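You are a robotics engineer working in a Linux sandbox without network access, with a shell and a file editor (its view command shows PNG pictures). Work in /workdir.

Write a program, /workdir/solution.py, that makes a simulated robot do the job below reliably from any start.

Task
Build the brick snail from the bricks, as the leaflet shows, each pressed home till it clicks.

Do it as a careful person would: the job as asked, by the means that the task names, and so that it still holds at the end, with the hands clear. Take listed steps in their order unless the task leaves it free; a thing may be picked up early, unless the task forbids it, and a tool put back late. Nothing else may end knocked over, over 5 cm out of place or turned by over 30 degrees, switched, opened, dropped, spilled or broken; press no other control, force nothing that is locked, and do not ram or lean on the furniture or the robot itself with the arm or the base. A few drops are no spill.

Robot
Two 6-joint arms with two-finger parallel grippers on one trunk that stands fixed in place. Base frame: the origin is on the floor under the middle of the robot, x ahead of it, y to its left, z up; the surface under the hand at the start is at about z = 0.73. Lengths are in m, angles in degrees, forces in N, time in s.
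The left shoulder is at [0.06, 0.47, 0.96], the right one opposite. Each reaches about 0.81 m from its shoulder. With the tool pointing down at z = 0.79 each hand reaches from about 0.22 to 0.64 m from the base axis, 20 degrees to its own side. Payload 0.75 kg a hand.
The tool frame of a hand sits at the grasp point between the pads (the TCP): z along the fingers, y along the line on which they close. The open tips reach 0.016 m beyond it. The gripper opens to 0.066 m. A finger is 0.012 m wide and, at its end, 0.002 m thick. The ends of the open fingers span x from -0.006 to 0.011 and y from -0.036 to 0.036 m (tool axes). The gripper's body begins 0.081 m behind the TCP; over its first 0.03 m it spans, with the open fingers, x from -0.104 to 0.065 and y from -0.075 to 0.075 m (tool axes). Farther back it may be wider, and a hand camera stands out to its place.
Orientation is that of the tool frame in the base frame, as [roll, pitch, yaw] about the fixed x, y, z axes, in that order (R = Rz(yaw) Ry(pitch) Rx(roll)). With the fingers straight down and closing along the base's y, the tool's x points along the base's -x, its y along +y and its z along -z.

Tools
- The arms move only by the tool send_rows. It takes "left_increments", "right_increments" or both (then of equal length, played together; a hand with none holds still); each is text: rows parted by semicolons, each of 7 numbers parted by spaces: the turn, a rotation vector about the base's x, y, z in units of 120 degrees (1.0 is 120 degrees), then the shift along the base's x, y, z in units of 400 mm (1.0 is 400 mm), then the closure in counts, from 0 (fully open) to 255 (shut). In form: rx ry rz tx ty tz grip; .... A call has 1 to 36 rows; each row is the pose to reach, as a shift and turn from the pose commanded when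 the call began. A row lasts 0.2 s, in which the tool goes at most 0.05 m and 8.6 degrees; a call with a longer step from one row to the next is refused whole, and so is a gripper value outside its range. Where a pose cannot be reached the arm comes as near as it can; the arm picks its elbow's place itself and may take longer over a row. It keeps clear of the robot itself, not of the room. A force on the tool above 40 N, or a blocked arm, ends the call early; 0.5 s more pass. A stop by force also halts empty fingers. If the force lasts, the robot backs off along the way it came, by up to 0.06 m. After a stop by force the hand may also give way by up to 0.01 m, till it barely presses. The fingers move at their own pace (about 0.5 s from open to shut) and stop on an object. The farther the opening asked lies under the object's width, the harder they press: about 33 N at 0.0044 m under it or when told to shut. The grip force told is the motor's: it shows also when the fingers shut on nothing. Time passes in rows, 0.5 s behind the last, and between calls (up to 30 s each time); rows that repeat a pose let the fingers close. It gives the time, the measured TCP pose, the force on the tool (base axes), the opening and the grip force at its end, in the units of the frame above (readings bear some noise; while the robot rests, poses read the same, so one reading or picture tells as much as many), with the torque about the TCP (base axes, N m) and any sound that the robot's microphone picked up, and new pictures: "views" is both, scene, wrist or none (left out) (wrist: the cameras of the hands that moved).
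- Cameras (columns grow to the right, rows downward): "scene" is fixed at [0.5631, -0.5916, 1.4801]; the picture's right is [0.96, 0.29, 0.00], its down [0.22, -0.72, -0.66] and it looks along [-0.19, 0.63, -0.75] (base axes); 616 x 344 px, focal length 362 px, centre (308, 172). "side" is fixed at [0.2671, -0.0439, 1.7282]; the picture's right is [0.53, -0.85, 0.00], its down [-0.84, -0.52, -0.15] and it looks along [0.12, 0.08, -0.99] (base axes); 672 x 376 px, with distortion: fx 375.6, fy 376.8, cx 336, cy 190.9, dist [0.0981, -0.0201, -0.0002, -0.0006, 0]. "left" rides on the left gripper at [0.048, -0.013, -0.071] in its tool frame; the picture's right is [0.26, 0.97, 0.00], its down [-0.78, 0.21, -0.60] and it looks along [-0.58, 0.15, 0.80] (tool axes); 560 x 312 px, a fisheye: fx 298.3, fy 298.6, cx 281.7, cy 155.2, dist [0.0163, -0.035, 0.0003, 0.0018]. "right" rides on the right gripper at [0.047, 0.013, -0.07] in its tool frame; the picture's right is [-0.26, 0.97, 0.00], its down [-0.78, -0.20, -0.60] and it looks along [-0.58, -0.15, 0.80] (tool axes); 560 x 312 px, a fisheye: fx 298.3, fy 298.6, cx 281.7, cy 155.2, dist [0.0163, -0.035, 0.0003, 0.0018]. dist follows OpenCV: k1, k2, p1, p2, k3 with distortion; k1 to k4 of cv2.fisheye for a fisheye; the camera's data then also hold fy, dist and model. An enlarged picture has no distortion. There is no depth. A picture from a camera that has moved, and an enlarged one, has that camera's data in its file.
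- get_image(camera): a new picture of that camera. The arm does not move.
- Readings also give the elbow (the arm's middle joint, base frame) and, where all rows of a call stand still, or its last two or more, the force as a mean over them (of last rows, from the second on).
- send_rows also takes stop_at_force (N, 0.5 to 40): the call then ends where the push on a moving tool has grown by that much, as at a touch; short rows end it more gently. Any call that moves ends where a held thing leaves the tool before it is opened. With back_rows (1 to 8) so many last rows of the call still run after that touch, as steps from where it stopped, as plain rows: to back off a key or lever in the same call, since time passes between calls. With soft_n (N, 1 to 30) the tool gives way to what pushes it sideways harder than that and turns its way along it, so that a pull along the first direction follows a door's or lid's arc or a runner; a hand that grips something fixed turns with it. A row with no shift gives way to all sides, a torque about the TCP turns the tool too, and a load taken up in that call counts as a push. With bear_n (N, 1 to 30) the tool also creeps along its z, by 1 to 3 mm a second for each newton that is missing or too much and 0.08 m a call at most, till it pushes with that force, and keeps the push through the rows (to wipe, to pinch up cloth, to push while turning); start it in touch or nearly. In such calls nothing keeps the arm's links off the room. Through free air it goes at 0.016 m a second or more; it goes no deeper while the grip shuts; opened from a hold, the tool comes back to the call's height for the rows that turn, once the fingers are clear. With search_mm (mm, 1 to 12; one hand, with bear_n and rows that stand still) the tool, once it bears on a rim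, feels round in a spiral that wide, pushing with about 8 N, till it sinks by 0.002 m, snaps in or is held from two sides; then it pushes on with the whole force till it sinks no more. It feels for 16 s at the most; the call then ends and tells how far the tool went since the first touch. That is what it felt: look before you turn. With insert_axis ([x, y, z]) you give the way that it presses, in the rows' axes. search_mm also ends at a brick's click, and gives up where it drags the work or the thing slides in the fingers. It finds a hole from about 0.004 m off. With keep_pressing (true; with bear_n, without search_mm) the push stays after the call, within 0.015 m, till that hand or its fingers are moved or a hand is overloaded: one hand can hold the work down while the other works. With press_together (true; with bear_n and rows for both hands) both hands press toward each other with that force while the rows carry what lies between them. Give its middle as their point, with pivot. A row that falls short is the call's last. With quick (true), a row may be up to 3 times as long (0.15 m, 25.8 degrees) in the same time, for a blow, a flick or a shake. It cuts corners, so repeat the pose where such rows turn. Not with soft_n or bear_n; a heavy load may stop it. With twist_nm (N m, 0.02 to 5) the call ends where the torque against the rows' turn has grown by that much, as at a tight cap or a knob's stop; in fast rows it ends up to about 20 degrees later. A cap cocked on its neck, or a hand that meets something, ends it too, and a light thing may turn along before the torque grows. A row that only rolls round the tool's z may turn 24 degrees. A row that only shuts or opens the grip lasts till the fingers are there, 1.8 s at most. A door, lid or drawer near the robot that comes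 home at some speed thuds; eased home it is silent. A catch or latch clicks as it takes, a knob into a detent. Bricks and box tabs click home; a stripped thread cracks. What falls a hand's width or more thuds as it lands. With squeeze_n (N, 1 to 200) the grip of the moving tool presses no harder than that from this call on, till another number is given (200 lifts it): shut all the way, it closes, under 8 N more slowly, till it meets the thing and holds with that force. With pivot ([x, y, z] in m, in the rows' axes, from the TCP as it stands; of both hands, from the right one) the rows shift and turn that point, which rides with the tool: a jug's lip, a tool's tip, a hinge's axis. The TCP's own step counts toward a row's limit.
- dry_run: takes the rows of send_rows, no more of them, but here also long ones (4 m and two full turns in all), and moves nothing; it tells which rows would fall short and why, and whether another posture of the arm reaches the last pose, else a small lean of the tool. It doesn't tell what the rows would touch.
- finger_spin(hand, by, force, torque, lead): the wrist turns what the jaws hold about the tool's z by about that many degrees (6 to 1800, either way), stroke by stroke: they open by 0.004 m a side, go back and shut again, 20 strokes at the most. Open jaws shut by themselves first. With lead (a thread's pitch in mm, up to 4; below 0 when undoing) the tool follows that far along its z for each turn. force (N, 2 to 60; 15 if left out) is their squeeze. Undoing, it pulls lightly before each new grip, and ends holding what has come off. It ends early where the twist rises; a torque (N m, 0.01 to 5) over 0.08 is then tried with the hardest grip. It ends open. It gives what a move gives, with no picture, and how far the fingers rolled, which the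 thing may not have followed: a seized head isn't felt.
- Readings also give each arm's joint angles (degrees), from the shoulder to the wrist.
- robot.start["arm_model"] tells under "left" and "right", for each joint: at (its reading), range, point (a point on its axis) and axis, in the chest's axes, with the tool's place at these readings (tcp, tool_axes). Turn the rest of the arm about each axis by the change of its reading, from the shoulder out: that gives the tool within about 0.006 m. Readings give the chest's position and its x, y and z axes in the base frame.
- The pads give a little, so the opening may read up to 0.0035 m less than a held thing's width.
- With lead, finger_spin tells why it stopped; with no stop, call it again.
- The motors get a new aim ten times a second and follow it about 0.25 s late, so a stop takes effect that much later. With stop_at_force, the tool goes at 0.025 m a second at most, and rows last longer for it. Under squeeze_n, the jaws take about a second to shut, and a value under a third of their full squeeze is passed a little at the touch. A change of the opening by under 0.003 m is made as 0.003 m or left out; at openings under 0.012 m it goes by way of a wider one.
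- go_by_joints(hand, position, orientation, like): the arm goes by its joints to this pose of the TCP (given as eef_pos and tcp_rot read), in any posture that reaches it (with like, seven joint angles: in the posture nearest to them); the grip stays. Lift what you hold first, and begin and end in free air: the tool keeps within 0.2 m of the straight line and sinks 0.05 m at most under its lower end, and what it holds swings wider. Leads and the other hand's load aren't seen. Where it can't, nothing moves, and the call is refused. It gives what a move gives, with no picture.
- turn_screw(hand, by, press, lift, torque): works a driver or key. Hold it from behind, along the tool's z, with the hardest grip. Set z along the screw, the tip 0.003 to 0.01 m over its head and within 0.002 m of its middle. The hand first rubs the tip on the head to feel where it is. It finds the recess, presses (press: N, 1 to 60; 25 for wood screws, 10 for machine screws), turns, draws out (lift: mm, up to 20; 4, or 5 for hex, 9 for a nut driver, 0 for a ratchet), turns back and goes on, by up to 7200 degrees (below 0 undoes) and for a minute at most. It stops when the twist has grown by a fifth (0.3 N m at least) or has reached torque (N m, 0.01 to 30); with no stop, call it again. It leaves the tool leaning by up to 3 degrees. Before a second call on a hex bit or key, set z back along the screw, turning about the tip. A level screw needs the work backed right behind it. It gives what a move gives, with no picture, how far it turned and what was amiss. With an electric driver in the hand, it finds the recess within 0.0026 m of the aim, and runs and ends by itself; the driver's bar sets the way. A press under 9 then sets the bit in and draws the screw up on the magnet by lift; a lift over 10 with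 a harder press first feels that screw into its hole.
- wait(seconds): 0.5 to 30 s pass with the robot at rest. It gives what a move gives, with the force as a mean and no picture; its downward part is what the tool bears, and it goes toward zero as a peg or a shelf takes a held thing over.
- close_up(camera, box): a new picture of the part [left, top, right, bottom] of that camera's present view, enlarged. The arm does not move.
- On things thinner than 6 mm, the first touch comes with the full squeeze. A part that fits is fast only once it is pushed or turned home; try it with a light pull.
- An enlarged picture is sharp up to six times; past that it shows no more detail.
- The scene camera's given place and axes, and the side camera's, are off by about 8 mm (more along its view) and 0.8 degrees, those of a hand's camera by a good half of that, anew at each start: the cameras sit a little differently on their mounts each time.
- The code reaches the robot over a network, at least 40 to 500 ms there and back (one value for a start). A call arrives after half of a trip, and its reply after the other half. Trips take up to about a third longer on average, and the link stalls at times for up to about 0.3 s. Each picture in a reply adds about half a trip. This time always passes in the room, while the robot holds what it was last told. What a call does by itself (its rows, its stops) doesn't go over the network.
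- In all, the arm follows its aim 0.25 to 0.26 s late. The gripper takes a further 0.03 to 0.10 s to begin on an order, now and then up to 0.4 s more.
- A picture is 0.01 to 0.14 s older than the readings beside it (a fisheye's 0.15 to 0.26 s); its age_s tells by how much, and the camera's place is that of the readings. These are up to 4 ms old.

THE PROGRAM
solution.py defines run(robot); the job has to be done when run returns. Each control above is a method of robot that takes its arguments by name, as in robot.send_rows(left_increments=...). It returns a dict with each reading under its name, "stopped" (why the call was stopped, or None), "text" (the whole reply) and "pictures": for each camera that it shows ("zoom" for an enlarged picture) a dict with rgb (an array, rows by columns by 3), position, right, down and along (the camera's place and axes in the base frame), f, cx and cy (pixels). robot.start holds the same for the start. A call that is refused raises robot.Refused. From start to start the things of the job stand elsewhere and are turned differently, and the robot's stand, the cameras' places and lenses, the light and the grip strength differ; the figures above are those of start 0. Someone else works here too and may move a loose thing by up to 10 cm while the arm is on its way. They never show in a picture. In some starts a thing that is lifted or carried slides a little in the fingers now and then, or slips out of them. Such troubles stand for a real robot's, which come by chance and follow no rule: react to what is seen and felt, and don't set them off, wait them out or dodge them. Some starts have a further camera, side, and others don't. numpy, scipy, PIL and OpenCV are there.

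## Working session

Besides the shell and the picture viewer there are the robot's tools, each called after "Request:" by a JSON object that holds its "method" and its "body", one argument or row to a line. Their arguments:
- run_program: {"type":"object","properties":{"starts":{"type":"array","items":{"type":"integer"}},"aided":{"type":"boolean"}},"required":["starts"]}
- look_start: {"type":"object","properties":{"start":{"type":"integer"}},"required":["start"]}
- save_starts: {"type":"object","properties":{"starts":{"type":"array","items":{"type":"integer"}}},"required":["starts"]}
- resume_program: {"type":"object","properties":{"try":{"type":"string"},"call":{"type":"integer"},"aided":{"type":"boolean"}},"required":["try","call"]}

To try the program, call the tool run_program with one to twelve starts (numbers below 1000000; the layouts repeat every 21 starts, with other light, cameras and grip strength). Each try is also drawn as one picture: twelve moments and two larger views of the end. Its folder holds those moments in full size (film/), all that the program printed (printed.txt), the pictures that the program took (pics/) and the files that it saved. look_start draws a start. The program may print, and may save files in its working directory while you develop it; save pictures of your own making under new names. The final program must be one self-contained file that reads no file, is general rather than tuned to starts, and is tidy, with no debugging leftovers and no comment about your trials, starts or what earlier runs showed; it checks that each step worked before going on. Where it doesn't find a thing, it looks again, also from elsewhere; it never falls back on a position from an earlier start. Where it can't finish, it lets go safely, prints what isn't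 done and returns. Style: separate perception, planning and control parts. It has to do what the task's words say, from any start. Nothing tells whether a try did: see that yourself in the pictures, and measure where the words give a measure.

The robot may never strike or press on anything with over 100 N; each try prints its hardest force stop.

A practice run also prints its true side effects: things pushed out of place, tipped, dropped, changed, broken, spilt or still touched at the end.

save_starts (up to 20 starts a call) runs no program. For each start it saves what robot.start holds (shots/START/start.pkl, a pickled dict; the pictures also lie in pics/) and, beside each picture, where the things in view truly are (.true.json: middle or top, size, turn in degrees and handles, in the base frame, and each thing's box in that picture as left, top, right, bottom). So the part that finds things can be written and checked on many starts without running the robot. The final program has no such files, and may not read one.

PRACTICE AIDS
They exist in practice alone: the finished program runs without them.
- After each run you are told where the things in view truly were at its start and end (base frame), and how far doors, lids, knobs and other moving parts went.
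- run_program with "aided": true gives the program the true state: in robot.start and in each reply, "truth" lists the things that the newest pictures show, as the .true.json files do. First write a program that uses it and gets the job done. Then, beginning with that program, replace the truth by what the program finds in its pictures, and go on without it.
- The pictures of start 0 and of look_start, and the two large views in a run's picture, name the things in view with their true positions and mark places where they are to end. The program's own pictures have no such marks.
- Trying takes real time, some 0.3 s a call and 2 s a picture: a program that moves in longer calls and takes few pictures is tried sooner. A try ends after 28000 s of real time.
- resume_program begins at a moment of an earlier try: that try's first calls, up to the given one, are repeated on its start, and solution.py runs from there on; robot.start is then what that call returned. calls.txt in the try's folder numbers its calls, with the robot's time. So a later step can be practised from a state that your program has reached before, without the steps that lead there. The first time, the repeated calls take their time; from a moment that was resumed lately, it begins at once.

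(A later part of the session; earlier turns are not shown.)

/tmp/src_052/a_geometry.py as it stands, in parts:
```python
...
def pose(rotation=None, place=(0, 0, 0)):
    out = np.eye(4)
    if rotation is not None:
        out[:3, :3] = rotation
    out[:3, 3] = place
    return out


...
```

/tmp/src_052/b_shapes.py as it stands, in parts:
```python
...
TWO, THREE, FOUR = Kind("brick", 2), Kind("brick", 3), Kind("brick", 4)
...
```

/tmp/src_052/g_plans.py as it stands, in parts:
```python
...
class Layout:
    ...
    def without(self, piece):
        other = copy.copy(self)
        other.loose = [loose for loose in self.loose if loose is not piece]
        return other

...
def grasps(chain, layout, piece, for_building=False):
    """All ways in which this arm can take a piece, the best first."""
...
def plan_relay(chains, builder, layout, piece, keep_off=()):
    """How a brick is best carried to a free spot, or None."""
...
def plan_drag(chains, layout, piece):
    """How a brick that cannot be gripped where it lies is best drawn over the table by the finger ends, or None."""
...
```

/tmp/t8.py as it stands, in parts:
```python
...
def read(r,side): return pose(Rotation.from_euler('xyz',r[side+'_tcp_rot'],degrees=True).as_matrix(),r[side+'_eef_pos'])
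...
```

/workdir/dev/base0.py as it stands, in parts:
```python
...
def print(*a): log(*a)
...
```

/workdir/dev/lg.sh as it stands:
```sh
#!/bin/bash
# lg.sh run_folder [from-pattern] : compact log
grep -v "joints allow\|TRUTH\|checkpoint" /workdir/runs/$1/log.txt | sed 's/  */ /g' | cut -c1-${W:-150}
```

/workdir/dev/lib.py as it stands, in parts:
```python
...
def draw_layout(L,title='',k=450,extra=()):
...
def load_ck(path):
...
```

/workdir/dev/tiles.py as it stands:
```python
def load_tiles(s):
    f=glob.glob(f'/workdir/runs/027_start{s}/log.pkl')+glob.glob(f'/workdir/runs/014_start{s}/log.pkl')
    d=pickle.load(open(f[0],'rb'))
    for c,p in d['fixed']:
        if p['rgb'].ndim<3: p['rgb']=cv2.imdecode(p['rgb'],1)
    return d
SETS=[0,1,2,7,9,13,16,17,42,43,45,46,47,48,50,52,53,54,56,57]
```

View /workdir/runs/052_start310/film.png

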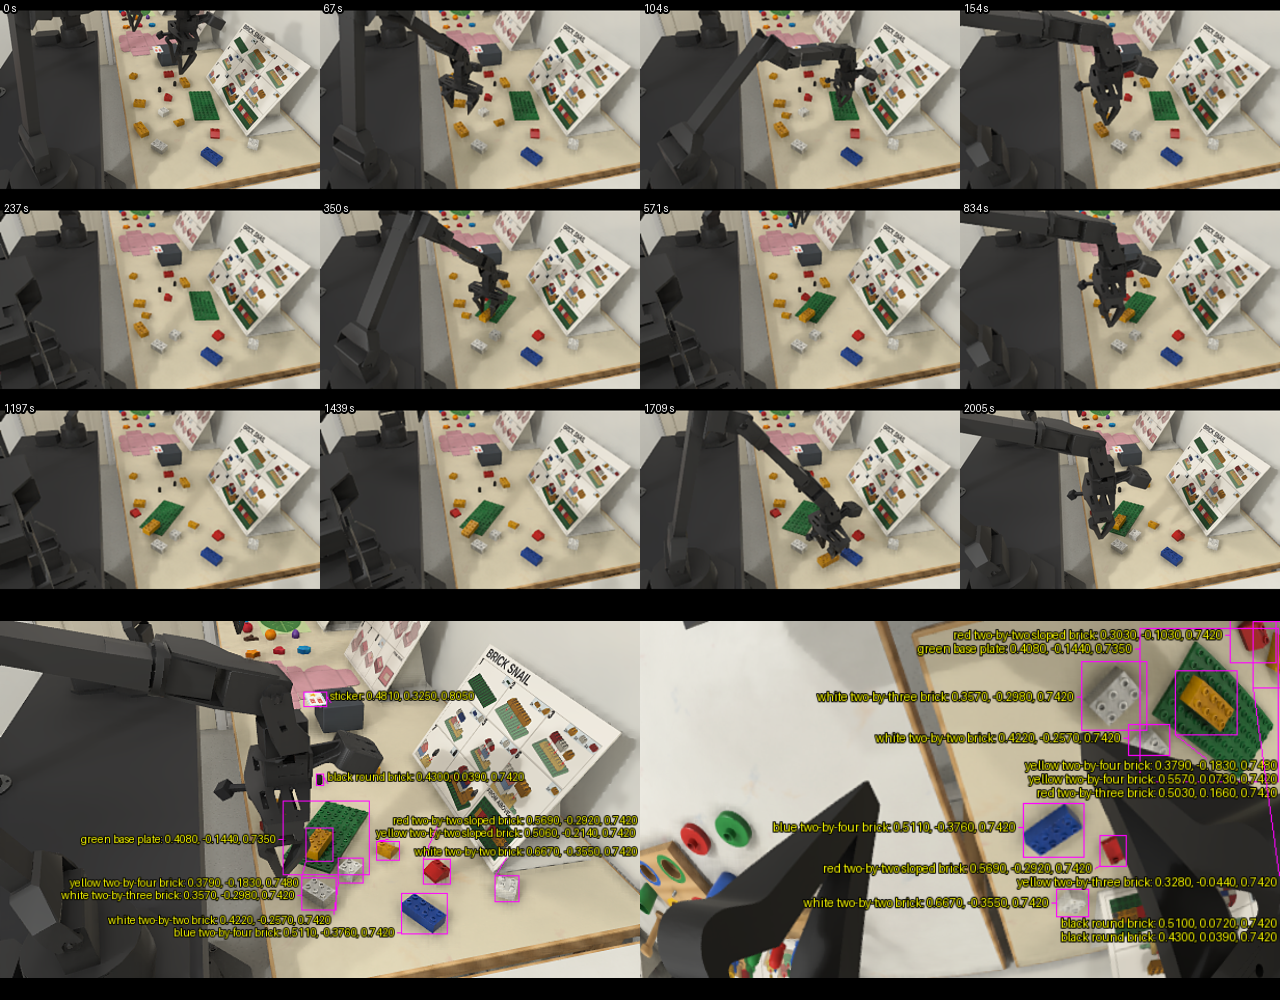

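```bash
cd /workdir; ls runs/052_start310 | head -60; W=260 dev/lg.sh 052_start310 | sed -n 1,176p | grep -v "^ go\|pic " | cut -c1-200
```

```text
calls.txt
ck_0017.5.pkl
ck_0157.9.pkl
ck_0235.3.pkl
ck_0825.8.pkl
ck_1241.7.pkl
ck_1661.5.pkl
ck_1745.2.pkl
ck_1756.1.pkl
film
film.png
log.txt
pics
printed.txt
solution.py
v001_top.jpg
v002_locate.jpg
v003_locate.jpg
v004_locate.jpg
v005_locate.jpg
v006_locate.jpg
v007_locate.jpg
v008_lost.jpg
v009_top.jpg
v010_locate.jpg
v011_locate.jpg
v012_lost.jpg
v013_top.jpg
v014_locate.jpg
v015_locate.jpg
v016_locate.jpg
v017_locate.jpg
v018_locate.jpg
v019_site.jpg
v020_lost.jpg
v021_lost.jpg
v022_top.jpg
v023_top.jpg
v024_top.jpg
v025_top.jpg
v026_top.jpg
v027_top.jpg
v028_top.jpg
v029_top.jpg
v030_top.jpg
v031_top.jpg
v032_top.jpg
v033_top.jpg
v034_top.jpg
v035_top.jpg
v036_top.jpg
v037_top.jpg
v038_top.jpg
v039_top.jpg
v040_locate.jpg
v041_locate.jpg
v042_locate.jpg
v043_locate.jpg
v044_locate.jpg
v045_locate.jpg
 confirm False [-0.389 -0.852 -0.647 0.249 0.236 -0.368]
 confirm False [-0.472 -0.891 -0.058 0.187 -0.056 -0.476]
 plate? 0.44 102 [ 0.628 -0.147 0.734]
 plate? 0.44 102 [ 0.628 -0.147 0.734]
 SURVEY 18 18 14 of 14 True ['0.44', '0.85', '0.81', '0.81', '0.63', '0.79', '0.70', '0.73', '0.78', '0.76', '0.83', '0.76', '0.73', '0.78', '0.73', '0.65', '0.74', '0.71']
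 box? [0.556 0.334 0.73 ] 0.76 755
 LOOSE [('yellow 2x4 brick', [0.317, -0.192]), ('yellow 2x3 brick', [0.334, -0.033]), ('yellow 2x4 brick', [0.565, 0.086]), ('yellow 2x2 slope', [0.462, -0.179]), ('blue 2x4 brick', [0.518, -0.366]), 
===== yellow 2x4 brick
SITE [ 0.06 -0.47 0.96] [-165.0 -60.0 0.0 | 0.0 0.0 45.0]
 mount [ 0.053 0.01 -0.071]
 sight brick 4 rise 0 0.83 0.92 n373 [ -1.2 -10.6 -2.6 | -0.0 -0.7 0.2]
RELAY yellow 2x2 slope [ 0.462 -0.179 0.73 ] [0. 0. 1.] right 0.15 0.0476 lean [0. 0.]
 sight slope 2 rise 0 0.76 0.90 n147 [ -8.5 -3.2 0.2 | -0.9 0.3 -0.2]
 sight slope 2 rise 0 0.67 0.76 n147 [ 0.8 0.2 0.6 | -0.4 0.1 0.3]
 shut 0.0304 32.5
 held 0.67 n115 [ 0.2 -0.2 -0.1 | -0.5 0.4 0.0]
 to [ 0.348 -0.114]
 held 0.76 n115 [ -0.1 0.1 0.0 | -0.2 -0.8 0.0]
SITE [ 0.06 -0.47 0.96] [-165.0 -60.0 0.0 | 0.0 0.0 45.0]
 plate grasp 3.487410957990077 [ 80.0 32.0 23.4 | 0.0 0.0 180.0]
 sight plate 12 rise 0 0.73 0.89 n603 [ 8.8 39.7 2.2 | 0.2 -0.9 -0.5]
 BEYOND [35.296 69.628 31.346 -1.587 78.557 46.933]
SITE [ 0.06 -0.47 0.96] [-165.0 -45.0 0.0 | 0.0 0.0 -15.0]
RELAY white 2x2 brick [ 0.418 -0.112 0.73 ] [0. 0. 1.] right 0.05 0.0476 lean [0. 0.]
 sight brick 2 rise 0 0.78 0.88 n230 [ 5.3 -19.0 -0.6 | 0.1 -0.2 -1.0]
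 sight brick 2 rise 0 0.74 0.86 n209 [ 0.6 0.3 0.4 | 0.2 -0.3 -0.2]
 shut 0.0304 33.3
 held 0.65 n179 [ -0.7 -0.3 0.2 | -0.0 0.4 0.1]
 to [ 0.428 -0.258]
 held 0.66 n179 [ 0.0 0.1 -0.0 | -0.2 0.0 -0.0]
SITE [ 0.06 -0.47 0.96] [-165.0 -45.0 0.0 | 0.0 0.0 -15.0]
 plate grasp 4.20350351397952 [ 80.0 36.1 22.9 |-11.8 -11.8 -89.4]
 sight plate 12 rise 0 0.48 0.53 n1230 [ -18.6 -32.5 -0.4 | 0.2 1.6 1.3]
 sight plate 12 rise 0 0.49 0.54 n1228 [ -18.6 -32.5 -0.3 | 0.1 1.5 1.3]
 sight plate 12 rise 0.006 0.49 0.55 n1222 [ -18.6 -32.5 -0.3 | 0.1 1.5 1.2]
 sight plate 12 rise -0.006 0.49 0.54 n1231 [ -18.6 -32.5 -0.3 | 0.2 1.5 1.3]
SETBACK the green plate is not where it was seen 
 plate? 0.44 104 [ 0.628 -0.147 0.734]
 plate? 0.44 104 [ 0.628 -0.147 0.734]
 SURVEY 18 18 14 of 14 True ['0.44', '0.85', '0.81', '0.72', '0.81', '0.63', '0.70', '0.73', '0.78', '0.77', '0.83', '0.76', '0.71', '0.73', '0.73', '0.65', '0.74', '0.69']
 box? [0.556 0.334 0.73 ] 0.76 755
 LOOSE [('yellow 2x4 brick', [0.317, -0.192]), ('yellow 2x3 brick', [0.334, -0.033]), ('yellow 2x2 slope', [0.35, -0.111]), ('yellow 2x4 brick', [0.565, 0.086]), ('blue 2x4 brick', [0.518, -0.366]), (
===== yellow 2x4 brick
SITE [ 0.06 -0.47 0.96] [-150.0 0.0 0.0 | 0.0 0.0 -30.0]
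RELAY red 2x2 slope [ 0.569 -0.27 0.73 ] [0. 0. 1.] right 0.11 0.0476 lean [-0. 0.]
 sight slope 2 rise 0 0.76 0.90 n137 [ -6.1 -10.0 1.0 | 0.1 0.8 -0.7]
 sight slope 2 rise 0 0.77 0.87 n137 [ 0.7 0.1 0.3 | 0.5 0.4 -0.0]
 shut 0.0304 33.0
 held 0.72 n119 [ -0.3 -0.2 0.5 | -0.5 0.3 0.2]
 to [ 0.572 -0.29 ]
 held 0.74 n119 [ 0.1 0.0 -0.3 | 0.0 -0.5 -0.1]
SITE [ 0.06 -0.47 0.96] [-150.0 0.0 0.0 | 0.0 0.0 -30.0]
 plate grasp 3.49817393565481 [ 80.0 32.0 23.4 | -0.0 -0.0 -90.0]
 sight plate 12 rise 0 0.42 0.45 n1194 [ -6.1 -5.3 -2.2 | 0.1 1.5 0.2]
 sight plate 12 rise 0 0.43 0.46 n1192 [ -6.1 -5.3 -2.2 | 0.1 1.4 0.2]
 sight plate 12 rise 0.006 0.42 0.46 n1183 [ -6.0 -5.4 -1.7 | 0.1 0.8 0.1]
 sight plate 12 rise -0.006 0.43 0.46 n1193 [ -6.1 -5.3 -2.2 | 0.1 1.4 0.2]
SETBACK the green plate is not where it was seen 
 plate? 0.44 104 [ 0.628 -0.147 0.734]
 plate? 0.44 104 [ 0.628 -0.147 0.734]
 SURVEY 18 18 14 of 14 True ['0.44', '0.85', '0.81', '0.73', '0.81', '0.71', '0.74', '0.69', '0.78', '0.76', '0.71', '0.73', '0.76', '0.77', '0.73', '0.65', '0.75', '0.70']
 box? [0.556 0.334 0.73 ] 0.76 755
 LOOSE [('yellow 2x4 brick', [0.317, -0.192]), ('yellow 2x3 brick', [0.334, -0.033]), ('yellow 2x2 slope', [0.35, -0.111]), ('yellow 2x4 brick', [0.565, 0.086]), ('blue 2x4 brick', [0.518, -0.366]), (
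===== yellow 2x4 brick
SITE [ 0.06 -0.47 0.96] [-150.0 0.0 0.0 | 0.0 0.0 -30.0]
 plate grasp 3.690001028432191 [ 80.0 32.0 23.4 | 0.0 0.0 0.0]
 sight plate 12 rise 0 0.63 0.72 n824 [ -10.5 -9.8 -1.6 | -1.2 0.8 0.1]
 sight plate 12 rise 0 0.69 0.85 n666 [ 0.6 -0.0 0.3 | 0.1 -0.1 -0.1]
 shut 0.0241 33.1
 sight plate 12 rise 0 0.71 0.84 n700 [ -0.8 -0.3 -1.4 | 0.3 0.3 -0.9]
PICK yellow 2x4 brick [ 0.318 -0.193] 0.32 0.0476
 sight brick 4 rise 0 0.73 0.88 n361 [ -0.4 2.9 0.5 | 0.8 -0.2 0.7]
 sight brick 4 rise 0 0.67 0.85 n361 [ 0.2 0.2 -0.7 | 0.4 -0.1 -0.0]
 shut 0.0304 33.2
 held 0.67 n337 [ -0.3 -0.2 0.1 | -0.1 -0.2 0.2]
 held 0.74 n337 [ 0.3 0.2 -0.3 | -0.6 0.2 -0.0]
 sight plate 12 rise 0 0.67 0.86 n603 [ 58.9 50.4 2.4 | -0.7 -1.5 -0.2]
 held 0.76 n336 [ 0.1 0.0 -0.1 | 0.0 -0.0 0.0]
 sight plate 12 rise 0 0.30 0.33 n764 [ 2.0 2.1 2.0 | -0.7 -0.3 0.3]
 sight plate 12 rise 0 0.30 0.33 n765 [ 2.0 2.1 1.9 | -0.6 -0.3 0.3]
 sight plate 12 rise 0.006 0.30 0.33 n764 [ 2.0 2.1 1.9 | -0.7 -0.3 0.3]
 sight plate 12 rise -0.006 0.21 0.16 n767 [ 2.3 1.6 -1.3 | -1.0 -1.5 0.3]
 sight plate 12 rise 0 0.42 0.44 n682 [ 12.5 14.2 0.8 | 0.2 0.2 0.3]
 sight plate 12 rise 0 0.42 0.44 n682 [ 12.5 14.2 0.9 | 0.2 0.2 0.3]
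 sight plate 12 rise 0.006 0.42 0.44 n682 [ 12.5 14.2 0.9 | 0.2 0.2 0.3]
 sight plate 12 rise -0.006 0.42 0.44 n682 [ 12.5 14.2 0.9 | 0.2 0.2 0.3]
SETBACK the plate is not where it was seen 
 to [ 0.412 -0.162]
```

View /workdir/runs/052_start310/v001_top.jpg

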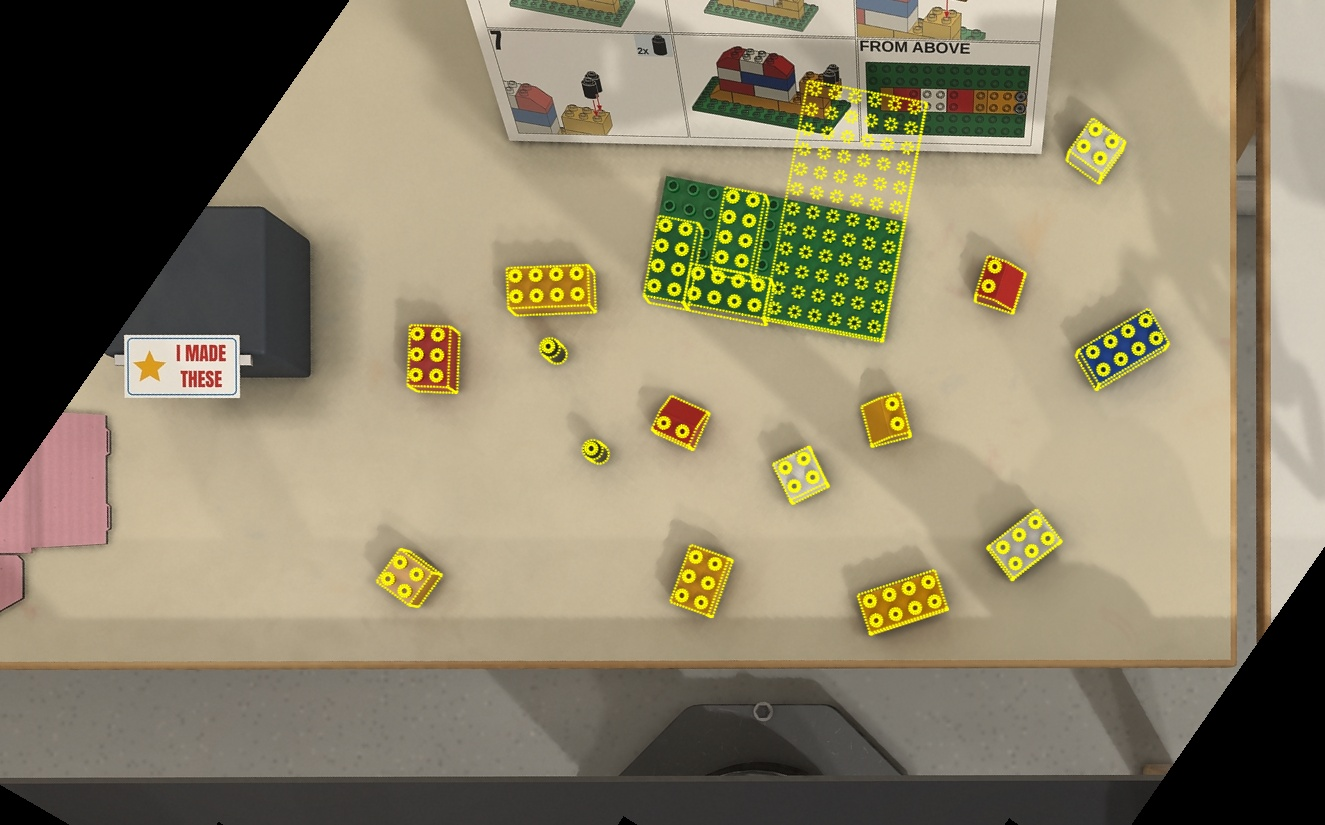

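```bash
cd /workdir; W=900 dev/lg.sh 052_start310 | sed -n '176,$p' | grep -v "^ go\|pic \|plate?\|SURVEY\|^ push\|^ held\|^ sight" | cut -c1-620 | head -90
```

```text
 box? [0.556 0.334 0.73 ] 0.76 755
 LOOSE [('yellow 2x3 brick', [0.334, -0.033]), ('yellow 2x2 slope', [0.35, -0.111]), ('yellow 2x4 brick', [0.565, 0.086]), ('blue 2x4 brick', [0.518, -0.366]), ('white 2x3 brick', [0.363, -0.289]), ('white 2x2 brick', [0.429, -0.247]), ('red 2x2 slope', [0.452, -0.012]), ('white 2x2 brick', [0.675, -0.345]), ('red 2x2 slope', [0.576, -0.281]), ('red 2x3 brick', [0.51, 0.179]), ('yellow 2x2 brick', [0.337, 0.198]), ('black round', [0.517, 0.084]), ('black round', [0.437, 0.051])] [ 0.482 -0.076] 48.62106523741887 [(array([0.556, 0.334]), array([0.06, 0.06])), (array([0.494, 0.334]), array([0.026, 0.046]))] litter 
===== yellow 2x4 brick
SITE [ 0.06 -0.47 0.96] [ -75.0 -60.0 0.0 | 0.0 0.0 0.0]
RELAY yellow 2x2 slope [ 0.35 -0.111 0.73 ] [0. 0. 1.] right 0.02 0.0476 lean [0. 0.]
 shut 0.0304 32.8
 to [ 0.508 -0.21 ]
SITE [ 0.06 -0.47 0.96] [ -75.0 -60.0 0.0 | 0.0 0.0 0.0]
 mount [ 0.043 -0.011 -0.063]
RELAY red 2x2 slope [ 0.452 -0.012 0.73 ] [0. 0. 1.] left 0.49 0.0476 lean [0.259 0. ]
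 shut 0.0304 32.9
 to [ 0.316 -0.098]
SITE [ 0.06 -0.47 0.96] [ -75.0 -60.0 0.0 | 0.0 0.0 0.0]
 plate grasp 2.571046562109862 [ 16.0 0.0 23.4 | 0.0 0.0 180.0]
 shut 0.0235 33.0
SETBACK the yellow 2x4 brick cannot be taken where it lies 
 box? [0.556 0.334 0.73 ] 0.76 755
 LOOSE [('yellow 2x3 brick', [0.334, -0.033]), ('yellow 2x4 brick', [0.565, 0.086]), ('yellow 2x2 slope', [0.512, -0.204]), ('blue 2x4 brick', [0.518, -0.366]), ('red 2x2 slope', [0.309, -0.092]), ('white 2x3 brick', [0.363, -0.289]), ('white 2x2 brick', [0.429, -0.247]), ('white 2x2 brick', [0.675, -0.345]), ('red 2x2 slope', [0.576, -0.281]), ('red 2x3 brick', [0.51, 0.179]), ('yellow 2x2 brick', [0.337, 0.199]), ('black round', [0.517, 0.084]), ('black round', [0.437, 0.051]), ('yellow 2x4 brick', [0.357, -0.194])] [ 0.412 -0.13 ] -131.19249093028895 [(array([0.556, 0.334]), array([0.06, 0.06])), (array([0.494
===== yellow 2x4 brick
DRAG yellow 2x4 brick [ 0.357 -0.194] [-0.023 -0.019 0. ] lean [0. 0.]
 box? [0.556 0.334 0.73 ] 0.76 755
 LOOSE [('yellow 2x3 brick', [0.334, -0.033]), ('yellow 2x4 brick', [0.565, 0.086]), ('yellow 2x2 slope', [0.512, -0.204]), ('blue 2x4 brick', [0.518, -0.366]), ('red 2x2 slope', [0.309, -0.092]), ('white 2x3 brick', [0.363, -0.289]), ('white 2x2 brick', [0.675, -0.345]), ('white 2x2 brick', [0.429, -0.247]), ('red 2x2 slope', [0.576, -0.281]), ('red 2x3 brick', [0.51, 0.179]), ('black round', [0.517, 0.084]), ('yellow 2x2 brick', [0.337, 0.199]), ('black round', [0.437, 0.051]), ('yellow 2x4 brick', [0.349, -0.203])] [ 0.412 -0.13 ] -131.1943526413541 [(array([0.556, 0.334]), array([0.06, 0.06])), (array([0.494,
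RELAY yellow 2x4 brick [ 0.349 -0.203 0.73 ] [0. 0. 1.] right 0.63 0.0476 lean [0. 0.]
 shut 0.0309 32.3
 to [ 0.412 -0.37 ]
PICK yellow 2x4 brick [ 0.416 -0.369] 0.02 0.0476
SETBACK the yellow 2x4 brick is not where it was seen 
 box? [0.556 0.334 0.73 ] 0.76 755
 LOOSE [('yellow 2x4 brick', [0.441, -0.36]), ('yellow 2x3 brick', [0.334, -0.033]), ('yellow 2x4 brick', [0.565, 0.086]), ('yellow 2x2 slope', [0.512, -0.204]), ('blue 2x4 brick', [0.518, -0.366]), ('white 2x2 brick', [0.675, -0.345]), ('red 2x2 slope', [0.309, -0.092]), ('white 2x3 brick', [0.363, -0.289]), ('white 2x2 brick', [0.429, -0.247]), ('red 2x2 slope', [0.576, -0.281]), ('red 2x3 brick', [0.51, 0.179]), ('yellow 2x2 brick', [0.337, 0.199]), ('black round', [0.517, 0.084]), ('black round', [0.437, 0.051])] [ 0.417 -0.131] -127.36143955489678 [(array([0.556, 0.334]), array([0.06, 0.06])), (array([0.494,
===== yellow 2x4 brick
PICK yellow 2x4 brick [ 0.441 -0.36 ] 0.03 0.0476
 shut 0.0304 33.2
 REL [ -2.3 1.9 3.5 | 0.3 0.5 -0.2]
 hang? 0.13 [ 0.8 -0.5 3.2 | -0.9 3.1 1.4]
 REL [ 0.2 0.2 3.3 | -0.0 -0.2 0.0]
 SOUND heard: click
 SET yellow 2x4 brick attempts 2 heard: click
 misfit yellow 2x4 brick 0.85 n361 [ -0.0 -0.0 0.2 | -0.1 0.3 0.0]
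===== yellow 2x4 brick
SETBACK the yellow 2x4 brick cannot be taken where it lies 
 box? [0.556 0.334 0.73 ] 0.76 755
 LOOSE [('yellow 2x3 brick', [0.334, -0.033]), ('yellow 2x4 brick', [0.565, 0.086]), ('yellow 2x2 slope', [0.512, -0.204]), ('blue 2x4 brick', [0.518, -0.366]), ('white 2x2 brick', [0.675, -0.345]), ('red 2x2 slope', [0.309, -0.092]), ('white 2x3 brick', [0.363, -0.289]), ('white 2x2 brick', [0.429, -0.247]), ('red 2x2 slope', [0.576, -0.281]), ('red 2x3 brick', [0.51, 0.179]), ('yellow 2x2 brick', [0.337, 0.199]), ('black round', [0.517, 0.084]), ('black round', [0.437, 0.051])] [ 0.415 -0.134] -127.16615400926285 [(array([0.556, 0.334]), array([0.06, 0.06])), (array([0.494, 0.334]), array([0.026, 0.046]))] litt
===== yellow 2x4 brick
SETBACK the yellow 2x4 brick cannot be taken where it lies 
 box? [0.556 0.334 0.73 ] 0.76 755
 LOOSE [('yellow 2x3 brick', [0.334, -0.033]), ('yellow 2x4 brick', [0.565, 0.086]), ('yellow 2x2 slope', [0.512, -0.204]), ('blue 2x4 brick', [0.518, -0.366]), ('white 2x2 brick', [0.675, -0.345]), ('red 2x2 slope', [0.309, -0.092]), ('white 2x3 brick', [0.363, -0.289]), ('white 2x2 brick', [0.429, -0.247]), ('red 2x2 slope', [0.576, -0.281]), ('red 2x3 brick', [0.51, 0.179]), ('yellow 2x2 brick', [0.337, 0.199]), ('black round', [0.517, 0.084]), ('black round', [0.437, 0.051])] [ 0.415 -0.134] -127.16806607954979 [(array([0.556, 0.334]), array([0.06, 0.06])), (array([0.494, 0.334]), array([0.026, 0.046]))] litt
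===== yellow 2x4 brick
SETBACK the yellow 2x4 brick cannot be taken where it lies 
 box? [0.556 0.334 0.73 ] 0.76 755
 LOOSE [('yellow 2x3 brick', [0.334, -0.033]), ('yellow 2x4 brick', [0.565, 0.086]), ('yellow 2x2 slope', [0.512, -0.204]), ('blue 2x4 brick', [0.518, -0.366]), ('white 2x2 brick', [0.675, -0.345]), ('red 2x2 slope', [0.309, -0.092]), ('white 2x3 brick', [0.363, -0.289]), ('white 2x2 brick', [0.429, -0.247]), ('red 2x2 slope', [0.576, -0.282]), ('red 2x3 brick', [0.51, 0.179]), ('yellow 2x2 brick', [0.337, 0.198]), ('black round', [0.517, 0.084]), ('black round', [0.437, 0.051])] [ 0.415 -0.134] -127.16825243104043 [(array([0.556, 0.334]), array([0.06, 0.06])), (array([0.494, 0.334]), array([0.026, 0.046]))] litt
===== yellow 2x4 brick
SETBACK the yellow 2x4 brick cannot be taken where it lies 
 box? [0.556 0.334 0.73 ] 0.76 753
 LOOSE [('yellow 2x3 brick', [0.334, -0.033]), ('yellow 2x4 brick', [0.565, 0.086]), ('yellow 2x2 slope', [0.512, -0.204]), ('blue 2x4 brick', [0.518, -0.366]), ('white 2x2 brick', [0.675, -0.345]), ('red 2x2 slope', [0.309, -0.092]), ('white 2x3 brick', [0.363, -0.289]), ('white 2x2 brick', [0.429, -0.247]), ('red 2x2 slope', [0.576, -0.281]), ('red 2x3 brick', [0.51, 0.179]), ('yellow 2x2 brick', [0.337, 0.199]), ('black round', [0.517, 0.084]), ('black round', [0.437, 0.051])] [ 0.415 -0.134] -127.16826731498699 [(array([0.556, 0.334]), array([0.06, 0.06])), (array([0.494, 0.334]), array([0.026, 0.046]))] litt
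===== yellow 2x4 brick
SETBACK the yellow 2x4 brick cannot be taken where it lies 
 box? [0.556 0.334 0.73 ] 0.76 755
 LOOSE [('yellow 2x3 brick', [0.334, -0.033]), ('yellow 2x4 brick', [0.565, 0.086]), ('yellow 2x2 slope', [0.512, -0.204]), ('blue 2x4 brick', [0.518, -0.366]), ('white 2x2 brick', [0.675, -0.345]), ('white 2x3 brick', [0.363, -0.289]), ('red 2x2 slope', [0.309, -0.092]), ('white 2x2 brick', [0.429, -0.247]), ('red 2x2 slope', [0.576, -0.281]), ('red 2x3 brick', [0.51, 0.179]), ('yellow 2x2 brick', [0.337, 0.198]), ('black round', [0.517, 0.084]), ('black round', [0.437, 0.051])] [ 0.415 -0.134] -127.16834917935694 [(array([0.556, 0.334]), array([0.06, 0.06])), (array([0.494, 0.334]), array([0.026, 0.046]))] litt
===== yellow 2x4 brick
SETBACK the yellow 2x4 brick cannot be taken where it lies 
 box? [0.556 0.334 0.73 ] 0.76 755
 LOOSE [('yellow 2x3 brick', [0.334, -0.033]), ('yellow 2x4 brick', [0.565, 0.086]), ('yellow 2x2 slope', [0.512, -0.204]), ('blue 2x4 brick', [0.518, -0.366]), ('white 2x2 brick', [0.675, -0.345]), ('white 2x3 brick', [0.363, -0.289]), ('red 2x2 slope', [0.309, -0.092]), ('white 2x2 brick', [0.429, -0.247]), ('red 2x2 slope', [0.576, -0.281]), ('red 2x3 brick', [0.51, 0.179]), ('yellow 2x2 brick', [0.337, 0.198]), ('black round', [0.517, 0.084]), ('black round', [0.437, 0.051])] [ 0.415 -0.134] -127.16801584944065 [(array([0.556, 0.334]), array([0.06, 0.06])), (array([0.494, 0.334]), array([0.026, 0.046]))] litt
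===== yellow 2x4 brick
SETBACK the yellow 2x4 brick cannot be taken where it lies 
 box? [0.556 0.334 0.73 ] 0.76 753
 LOOSE [('yellow 2x3 brick', [0.334, -0.033]), ('yellow 2x4 brick', [0.565, 0.086]), ('yellow 2x2 slope', [0.512, -0.204]), ('blue 2x4 brick', [0.518, -0.366]), ('white 2x2 brick', [0.675, -0.345]), ('red 2x2 slope', [0.309, -0.092]), ('white 2x3 brick', [0.363, -0.289]), ('white 2x2 brick', [0.429, -0.247]), ('red 2x2 slope', [0.576, -0.281]), ('red 2x3 brick', [0.51, 0.179]), ('yellow 2x2 brick', [0.337, 0.198]), ('black round', [0.517, 0.084]), ('black round', [0.437, 0.051])] [ 0.415 -0.134] -127.16924167999944 [(array([0.556, 0.334]), array([0.06, 0.06])), (array([0.494, 0.334]), array([0.026, 0.046]))] litt
===== yellow 2x4 brick
SETBACK the yellow 2x4 brick cannot be taken where it lies 
```

```bash
cd /workdir; for d in runs/03[3-9]_start* runs/04[0-9]_start* runs/052*; do [ -f $d/log.txt ] && echo -n "$(basename $d):$(grep -m1 SURVEY $d/log.txt | sed "s/.*\(True\|False\) \['\([0-9.]*\).*/\1\2/" | cut -c1-9) "; done; echo; cat dev/t_det.py | head -60
```

```text
033_start0:True0.83 033_start1:True0.78 033_start12:True0.78 033_start2:True0.81 033_start5:True0.78 033_start7:True0.79 033_start8:True0.79 033_start9:True0.85 034_start13:True0.81 034_start14:True0.80 034_start15:True0.77 034_start16:True0.75 034_start17:True0.79 034_start18:True0.80 034_start20:True0.82 034_start4:True0.83 036_start4: 037_start12:True0.78 037_start13:True0.81 037_start8:True0.79 038_start108:True0.77 038_start111:True0.83 038_start115:True0.77 038_start116:True0.86 038_start124:True0.81 038_start14:True0.80 038_start16:True0.75 038_start20:True0.82 039_start211:True0.76 039_start212:True0.61 039_start215:True0.60 039_start217:True0.71 039_start219:False0.56 039_start222:True0.75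 039_start223:True0.48 039_start229:True0.74 040_start1: 040_start19: 040_start20: 040_start7: 041_start17:True0.76 041_start219:True0.66 041_start23:True0.80 041_start24:True0.73 041_start25:True0.76 041_start28:True0.77 041_start32:True0.79 041_start36:True0.69 042_start12:True0.78 042_start13:True0.81 042_start5:True0.78 042_start8:True0.79 044_start12:True0.78 044_start13:True0.81 044_start18:True0.80 044_start20:True0.81 045_start20: 046_start20: 047_start215: 048_start222: 049_start215:True0.60 049_start217:True0.71 049_start219:True0.66 049_start222:True0.75 052_start300:True0.84 052_start301:True0.80 052_start302:True0.80 052_start303:True0.83 052_start304:True0.81 052_start305:True0.81 052_start306:True0.83 052_start307:True0.80 052_start308:True0.81 052_start309:True0.82 052_start310:True0.44 052_start311:True0.85 
exec(open('/workdir/dev/lib.py').read());exec(open('/workdir/dev/tiles.py').read())
if os.environ.get('GL'): GLARE=float(os.environ['GL'])
for s in map(int,sys.argv[1].split(',')) if sys.argv[1]!='all' else SETS:
    d=load_tiles(s);T=[t for t in d['truth'] if kind_of(t['name'])]
    for cam in sys.argv[2].split(','):
        t0=time.time();top=from_above([View(p) for c,p in d['fixed'] if c==cam]);find_parts.all.clear();F=find_parts(top,PLATE.alone)
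        pickle.dump([(KINDS.index(f.kind),*f[1:]) for f in F] if (KINDS:=[TWO,THREE,FOUR,SLOPE,ROUND,PLATE]) else 0,open(f'/tmp/F_{s}_{cam}.pkl','wb'))
        P=allot(F,LEAFLET,[])+[Piece('green',PLATE,f.pose) for f in F if f.kind is PLATE]
        miss=[];errs=[];used=[]
        for t in T:
            tp=true_pose(t);k=kind_of(t['name']);m=[p for p in P if p.kind is k and p.colour==t['name'].split()[0] and apart(p.pose,tp)<.045 and (not k.symmetry or abs(wrap(yaw_of(p.pose)-yaw_of(tp),k.symmetry))<5*DEG)]
            if not m: miss.append(t['name']);continue
            errs.append(apart(m[0].pose,tp));used.append(m[0].pose)
        good=[f.score for f in F if any(f.pose is u for u in used)]
        rej=sorted([(round(float(f.score),2),round(float(f.stud_score),2),k.form) for _,k,f in find_parts.all if f.score<.53 or f.stud_score<.4])[-2:]
        print(s,cam,'tested',len(find_parts.all),'maxerr %.0f'%(max(errs)/MM),'min %.2f'%min(good),'rej',rej,'MISS' if miss else '',*miss,*['EXTRA %s %.2f %s'%(f.kind.form,f.score,f.pose[:2,3]) for f in F if not any(f.pose is u for u in used)],'%.0fs'%(time.time()-t0),flush=True)
```

```bash
cd /workdir; cat dev/lib.py | head -60; cat dev/simplan.py; cat dev/tiles.py
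```

```text
import glob,sys,pickle,json,time,os
src=''.join(open(f).read() for f in sorted(glob.glob('/workdir/src/[a-y]_*.py')))
open('/tmp/_all.py','w').write(src)
exec(compile(src,'/tmp/_all.py','exec'))
sys.path.insert(0,'/workdir')
from dev.mont import mont
np.set_printoptions(precision=3,suppress=True,linewidth=200)
def log(*a): pass
def save(*a): pass
def kind_of(name):
    if 'plate' in name: return PLATE
    if 'sloped' in name: return SLOPE
    if 'round' in name: return ROUND
    for k,v in (('by-two',TWO),('by-three',THREE),('by-four',FOUR)):
        if k in name: return v
def true_pose(t):
    return flat_pose(t['centre'][0],t['centre'][1],t['foot_top_z'][0],t['yaw']*DEG)
def draw(view,bodies,frame,img=None,col=(0,255,255),screens=(),k=1):
    if img is None: img=cv2.resize(np.ascontiguousarray(view.rgb[...,::-1]),None,fx=k,fy=k,interpolation=cv2.INTER_CUBIC)
    e=edges_in_sight(view,bodies,frame,screens)
    for p in view.project(apply(frame,e.point)):
        p=(p+.5)*k-.5
        cv2.circle(img,tuple(np.rint(p*16).astype(int)),14,col,-1,cv2.LINE_AA,4)
    return img
def fmt(d): return '[%6.1f %6.1f %6.1f | %5.1f %5.1f %5.1f]'%(*(d[:3]/MM),*(d[3:]/DEG))
from dev.plot import plot
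BGR=dict(yellow=(0,190,240),red=(0,0,220),white=(200,200,200),blue=(220,60,0),black=(0,0,0),green=(60,160,40))
def draw_layout(L,title='',k=450,extra=()):
    im=np.full((int(.7*k),int(1.1*k),3),255,np.uint8)
    P=lambda p:np.rint(np.stack([(.58-p[...,1])*k,(.82-p[...,0])*k],-1)).astype(np.int32)
    g=L.ground.grid[::2,::2].reshape(-1,3)
    for p in P(g[L.ground.room(g)>0]): cv2.circle(im,tuple(p),3,(225,240,245),-1)
    for p in P(g[L.ground.gap(g)<=0]): cv2.circle(im,tuple(p),2,(90,90,90),-1)
    for y in(.47,-.47):
        for r in(.57,.70): cv2.circle(im,tuple(P(np.array([.06,y]))),int(r*k),(180,180,180),1)
    def box(c,col,th=-1):
        q=P(apply(c.pose,box_corners((*-c.half,0),(*c.half,0))))
        cv2.drawContours(im,[cv2.convexHull(q)],-1,col,th)
    for p in [L.plate]+L.loose: box(column_of(p.kind,p.pose),BGR[p.colour])
    for b in L.built: box(column_of(b.kind,L.plate.pose@b.pose),BGR[b.colour])
    for c in extra: box(c,(255,0,255),1)
    cv2.putText(im,title,(5,15),0,.5,(0,0,0));return im
def load_pic(path):
    d=json.load(open(path[:-4]+'.json'));d['rgb']=cv2.imread(path)[...,::-1];return d
def nominal_mount(s,side):
    d=pickle.load(open(f'/workdir/shots/{s}/start.pkl','rb'))
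    tool=pose(Rotation.from_euler('xyz',d[side+'_tcp_rot'],degrees=True).as_matrix(),d[side+'_eef_pos'])
    return inverse(tool)@View(d['pictures'][side]).frame
def draw_fingers(v,mount,opening,img=None,col=(0,255,255)):
    if img is None: img=np.ascontiguousarray(v.rgb[...,::-1]).copy()
    for p in v.project(finger_outline(v,mount,opening)[0]): cv2.circle(img,tuple(np.rint(p*16).astype(int)),16,col,-1,cv2.LINE_AA,4)
    return img
def draw_top(*a): pass
KINDS=[TWO,THREE,FOUR,SLOPE,ROUND,PLATE]
def load_ck(path):
    state=pickle.load(open(path,'rb'));d=pickle.load(open('/workdir/shots/0/start.pkl','rb'))
    C=[Chain(d['arm_model'][s],shift(0,0,.96)) for s in('left','right')]
    for c,g in zip(C,state['gives']): c.bias=g[2]
    L=Layout();L.plate=Piece('green',PLATE,state['plate']);L.built=[LEAFLET[k] for k in state['built']]
    L.loose=[Piece(c,KINDS[k],p) for c,k,p in state['loose']];G=L.ground=Ground.__new__(Ground)
exec(open("/workdir/dev/lib.py").read());exec(open('/workdir/dev/tiles.py').read())
KINDS=[TWO,THREE,FOUR,SLOPE,ROUND,PLATE];d=pickle.load(open('/workdir/shots/0/start.pkl','rb'))
C=[Chain(d['arm_model'][s],shift(0,0,.96)) for s in('left','right')]
def get_layout(s):
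    d=load_tiles(s);top=from_above([View(p) for c,p in d['fixed'] if c=='side'])
    F,F2=([Sighting(KINDS[f[0]],*f[1:]) for f in pickle.load(open(f'/tmp/F_{s}_{cam}.pkl','rb'))] for cam in('side','scene'))
    if len(F)<15: F=merged(F,F2)
    L=Layout();L.take_in(Census([f.pose for f in F if f.kind is PLATE][0],allot(F,LEAFLET,[]),Ground(top,top,F)));return L
if __name__=='__main__':
  for s in map(int,sys.argv[1:]) if len(sys.argv)>1 else SETS:
    t0=time.time();L=get_layout(s);site=plan_site(C,L);out=[]
    if not site: print(s,'NO SITE');continue
    b,L.plate.pose,goal=site;out.append('%s %s'%('LR'[C.index(b)],np.round(difference(goal,L.plate.pose)[[0,1,5]]/[MM,MM,DEG])))
    def relay(p,keep=()):
        plan=plan_relay(C,b,L,p,keep)
        if plan:
            c,g,tg=plan;p.pose=tg;out.append('%s%.1f@%d'%('LR'[C.index(c)],g.cost,np.arccos(-g.tool[2,2])/DEG));return True
        can=any(g.cost<RISKY for c in C for g in grasps(c,L,p))
        dr=None if can else plan_drag(C,L,p)
        if dr: p.pose=shift(*dr.move)@p.pose;out.append('DRAG%s%s@%d'%('LR'[C.index(dr.chain)],np.round(dr.move[:2]/MM),np.arccos(-dr.tool[2,2])/DEG));return True
        w=plan_making_way(C,b,L,p,keep)
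        if w: out.append('WAY');return relay(*w)
        out.append('FAIL-'+str(p)+str([len(grasps(c,L,p)) for c in C]));cv2.imwrite('/tmp/fail_%d.png'%s,draw_layout(L,str(p),900));return False
    if goal is not L.plate.pose:
        for p in in_the_way(L,goal): relay(p,sweep(L.plate.pose,goal))
        out.append('plate%d'%len(grasps(b,L,L.plate)));L.plate.pose=goal
    for place in LEAFLET:
        for k in range(5):
            o=[(building_grasp(b,L,p,place),p) for p in L.loose if p.matches(place)]
            g,p=min(o,key=lambda o:o[0].cost if o[0] else 1e9)
            if g or not relay(p): break
        out.append(('(%.1f)'%g.cost if g.cost>1.5 else '.') if g else 'NONE');L.loose.remove(p);L.built.append(place)
    print(s,s%21,' '.join(out),'%.0fs'%(time.time()-t0),flush=True)
def load_tiles(s):
    f=glob.glob(f'/workdir/runs/027_start{s}/log.pkl')+glob.glob(f'/workdir/runs/014_start{s}/log.pkl')
    d=pickle.load(open(f[0],'rb'))
    for c,p in d['fixed']:
        if p['rgb'].ndim<3: p['rgb']=cv2.imdecode(p['rgb'],1)
    return d
SETS=[0,1,2,7,9,13,16,17,42,43,45,46,47,48,50,52,53,54,56,57]
```

```bash
cd /workdir; ls runs/052_start310/*top.jpg | tail -1; cp $(ls runs/052_start310/*top.jpg | tail -1) /tmp/last_top.jpg
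```

```text
runs/052_start310/v090_top.jpg
```

View /tmp/last_top.jpg

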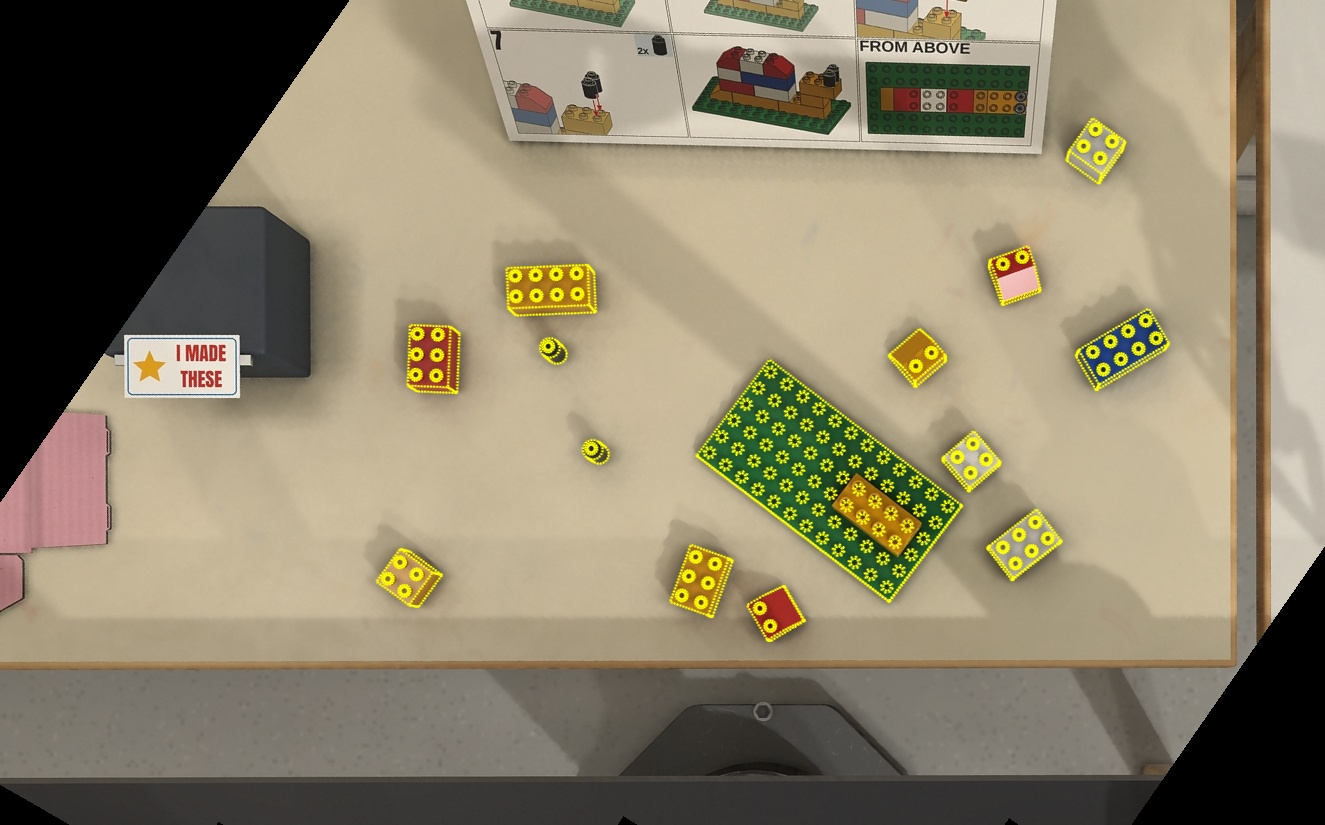

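```bash
cd /workdir; tail -8 dev/lib.py; cat > dev/t_dead.py <<'EOF'
exec(open('/workdir/dev/lib.py').read())
C,L,*rest=load_ck('/workdir/runs/052_start310/ck_1756.1.pkl')[:3]
print(type(C),type(L),rest)
if isinstance(C,Layout): C,L=L,C
b=C[1]
p=[q for q in L.loose if q.kind is FOUR and q.colour=='yellow'][0]
for c in C:
    g=grasps(c,L,p);print('grasps',[(round(x.cost,1),np.round((p.pose@x.tool)[:2,2],2)) for x in g[:5]])
for o in L.without(p).loose:
    t0=time.time()
    W=L.without(o)
    g=[grasps(c,W,p)[:1] for c in C]
    r=plan_relay(C,b,W,p)
    print(o,o.pose[:2,3],[[round(x.cost,1) for x in y] for y in g],None if not r else r.target[:2,3],'own',bool(plan_relay(C,b,L,o)),'%.1fs'%(time.time()-t0))
print('drag',plan_drag(C,L,p))
cv2.imwrite('/tmp/dead.png',draw_layout(L,'',900))
EOF
python3 dev/t_dead.py
```

```text
    C=[Chain(d['arm_model'][s],shift(0,0,.96)) for s in('left','right')]
    for c,g in zip(C,state['gives']): c.bias=g[2]
    L=Layout();L.plate=Piece('green',PLATE,state['plate']);L.built=[LEAFLET[k] for k in state['built']]
    L.loose=[Piece(c,KINDS[k],p) for c,k,p in state['loose']];G=L.ground=Ground.__new__(Ground)
    G.__dict__.update({k:(v.astype(np.float32) if v.dtype!=bool else v) for k,v in state['ground'].items()})
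    G.grid=np.stack(np.broadcast_arrays(np.arange(AREA_NEAR,AREA_FAR,G.CELL)[:,None],np.arange(-AREA_SIDE,AREA_SIDE,G.CELL),TABLE),-1)
    G.blocks=[Column(*b) for b in state.get('blocks',[])];G.litter=[]
    return C,(None if state['builder'] is None else C[state['builder']]),L
<class 'list'> <class '__main__.Chain'> [<__main__.Layout object at 0x7fa0bf0b4050>]Traceback (most recent call last):
  File "/workdir/dev/t_dead.py", line 6, in <module>
    p=[q for q in L.loose if q.kind is FOUR and q.colour=='yellow'][0]
                  ^^^^^^^
AttributeError: 'Chain' object has no attribute 'loose'
```

```bash
cd /workdir; sed -i '2,5d' dev/t_dead.py; sed -i "1a C,b,L=load_ck('/workdir/runs/052_start310/ck_1756.1.pkl')" dev/t_dead.py; python3 dev/t_dead.py
```

```text
grasps [(np.float64(2.2), array([ 0.02, -0.42])), (np.float64(2.3), array([ 0.02, -0.5 ])), (np.float64(2.4), array([ 0.02, -0.5 ])), (np.float64(2.4), array([ 0.02, -0.57])), (np.float64(2.4), array([ 0.02, -0.5 ]))]
grasps []
yellow 2x3 brick [ 0.334 -0.033] [[np.float64(2.2)], []] None own True 3.2s
yellow 2x2 slope [ 0.512 -0.204] [[np.float64(2.2)], []] None own True 1.0s
blue 2x4 brick [ 0.518 -0.366] [[np.float64(2.2)], []] None own True 2.0s
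white 2x2 brick [ 0.675 -0.345] [[np.float64(2.2)], []] None own True 1.7s
red 2x2 slope [ 0.309 -0.092] [[np.float64(2.2)], []] None own True 2.4s
white 2x3 brick [ 0.363 -0.289] [[np.float64(2.2)], []] None own True 3.0s
white 2x2 brick [ 0.429 -0.247] [[np.float64(2.2)], []] None own True 2.1s
red 2x2 slope [ 0.576 -0.281] [[np.float64(2.2)], []] None own True 2.2s
red 2x3 brick [0.51  0.179] [[np.float64(2.2)], []] None own False 0.4s
yellow 2x2 brick [0.337 0.198] [[np.float64(2.2)], []] None own False 0.4s
black round [0.517 0.084] [[np.float64(2.2)], []] None own True 1.5s
black round [0.437 0.051] [[np.float64(2.2)], []] None own True 4.6s
drag Drag(chain=<__main__.Chain object at 0x7f1034d36a50>, tool=array([[ 0.615,  0.771, -0.165,  0.018],
       [ 0.745, -0.637, -0.2  ,  0.002],
       [-0.259,  0.   , -0.966,  0.036],
       [ 0.   ,  0.   ,  0.   ,  1.   ]]), move=array([-0.005,  0.03 ,  0.   ]))
```

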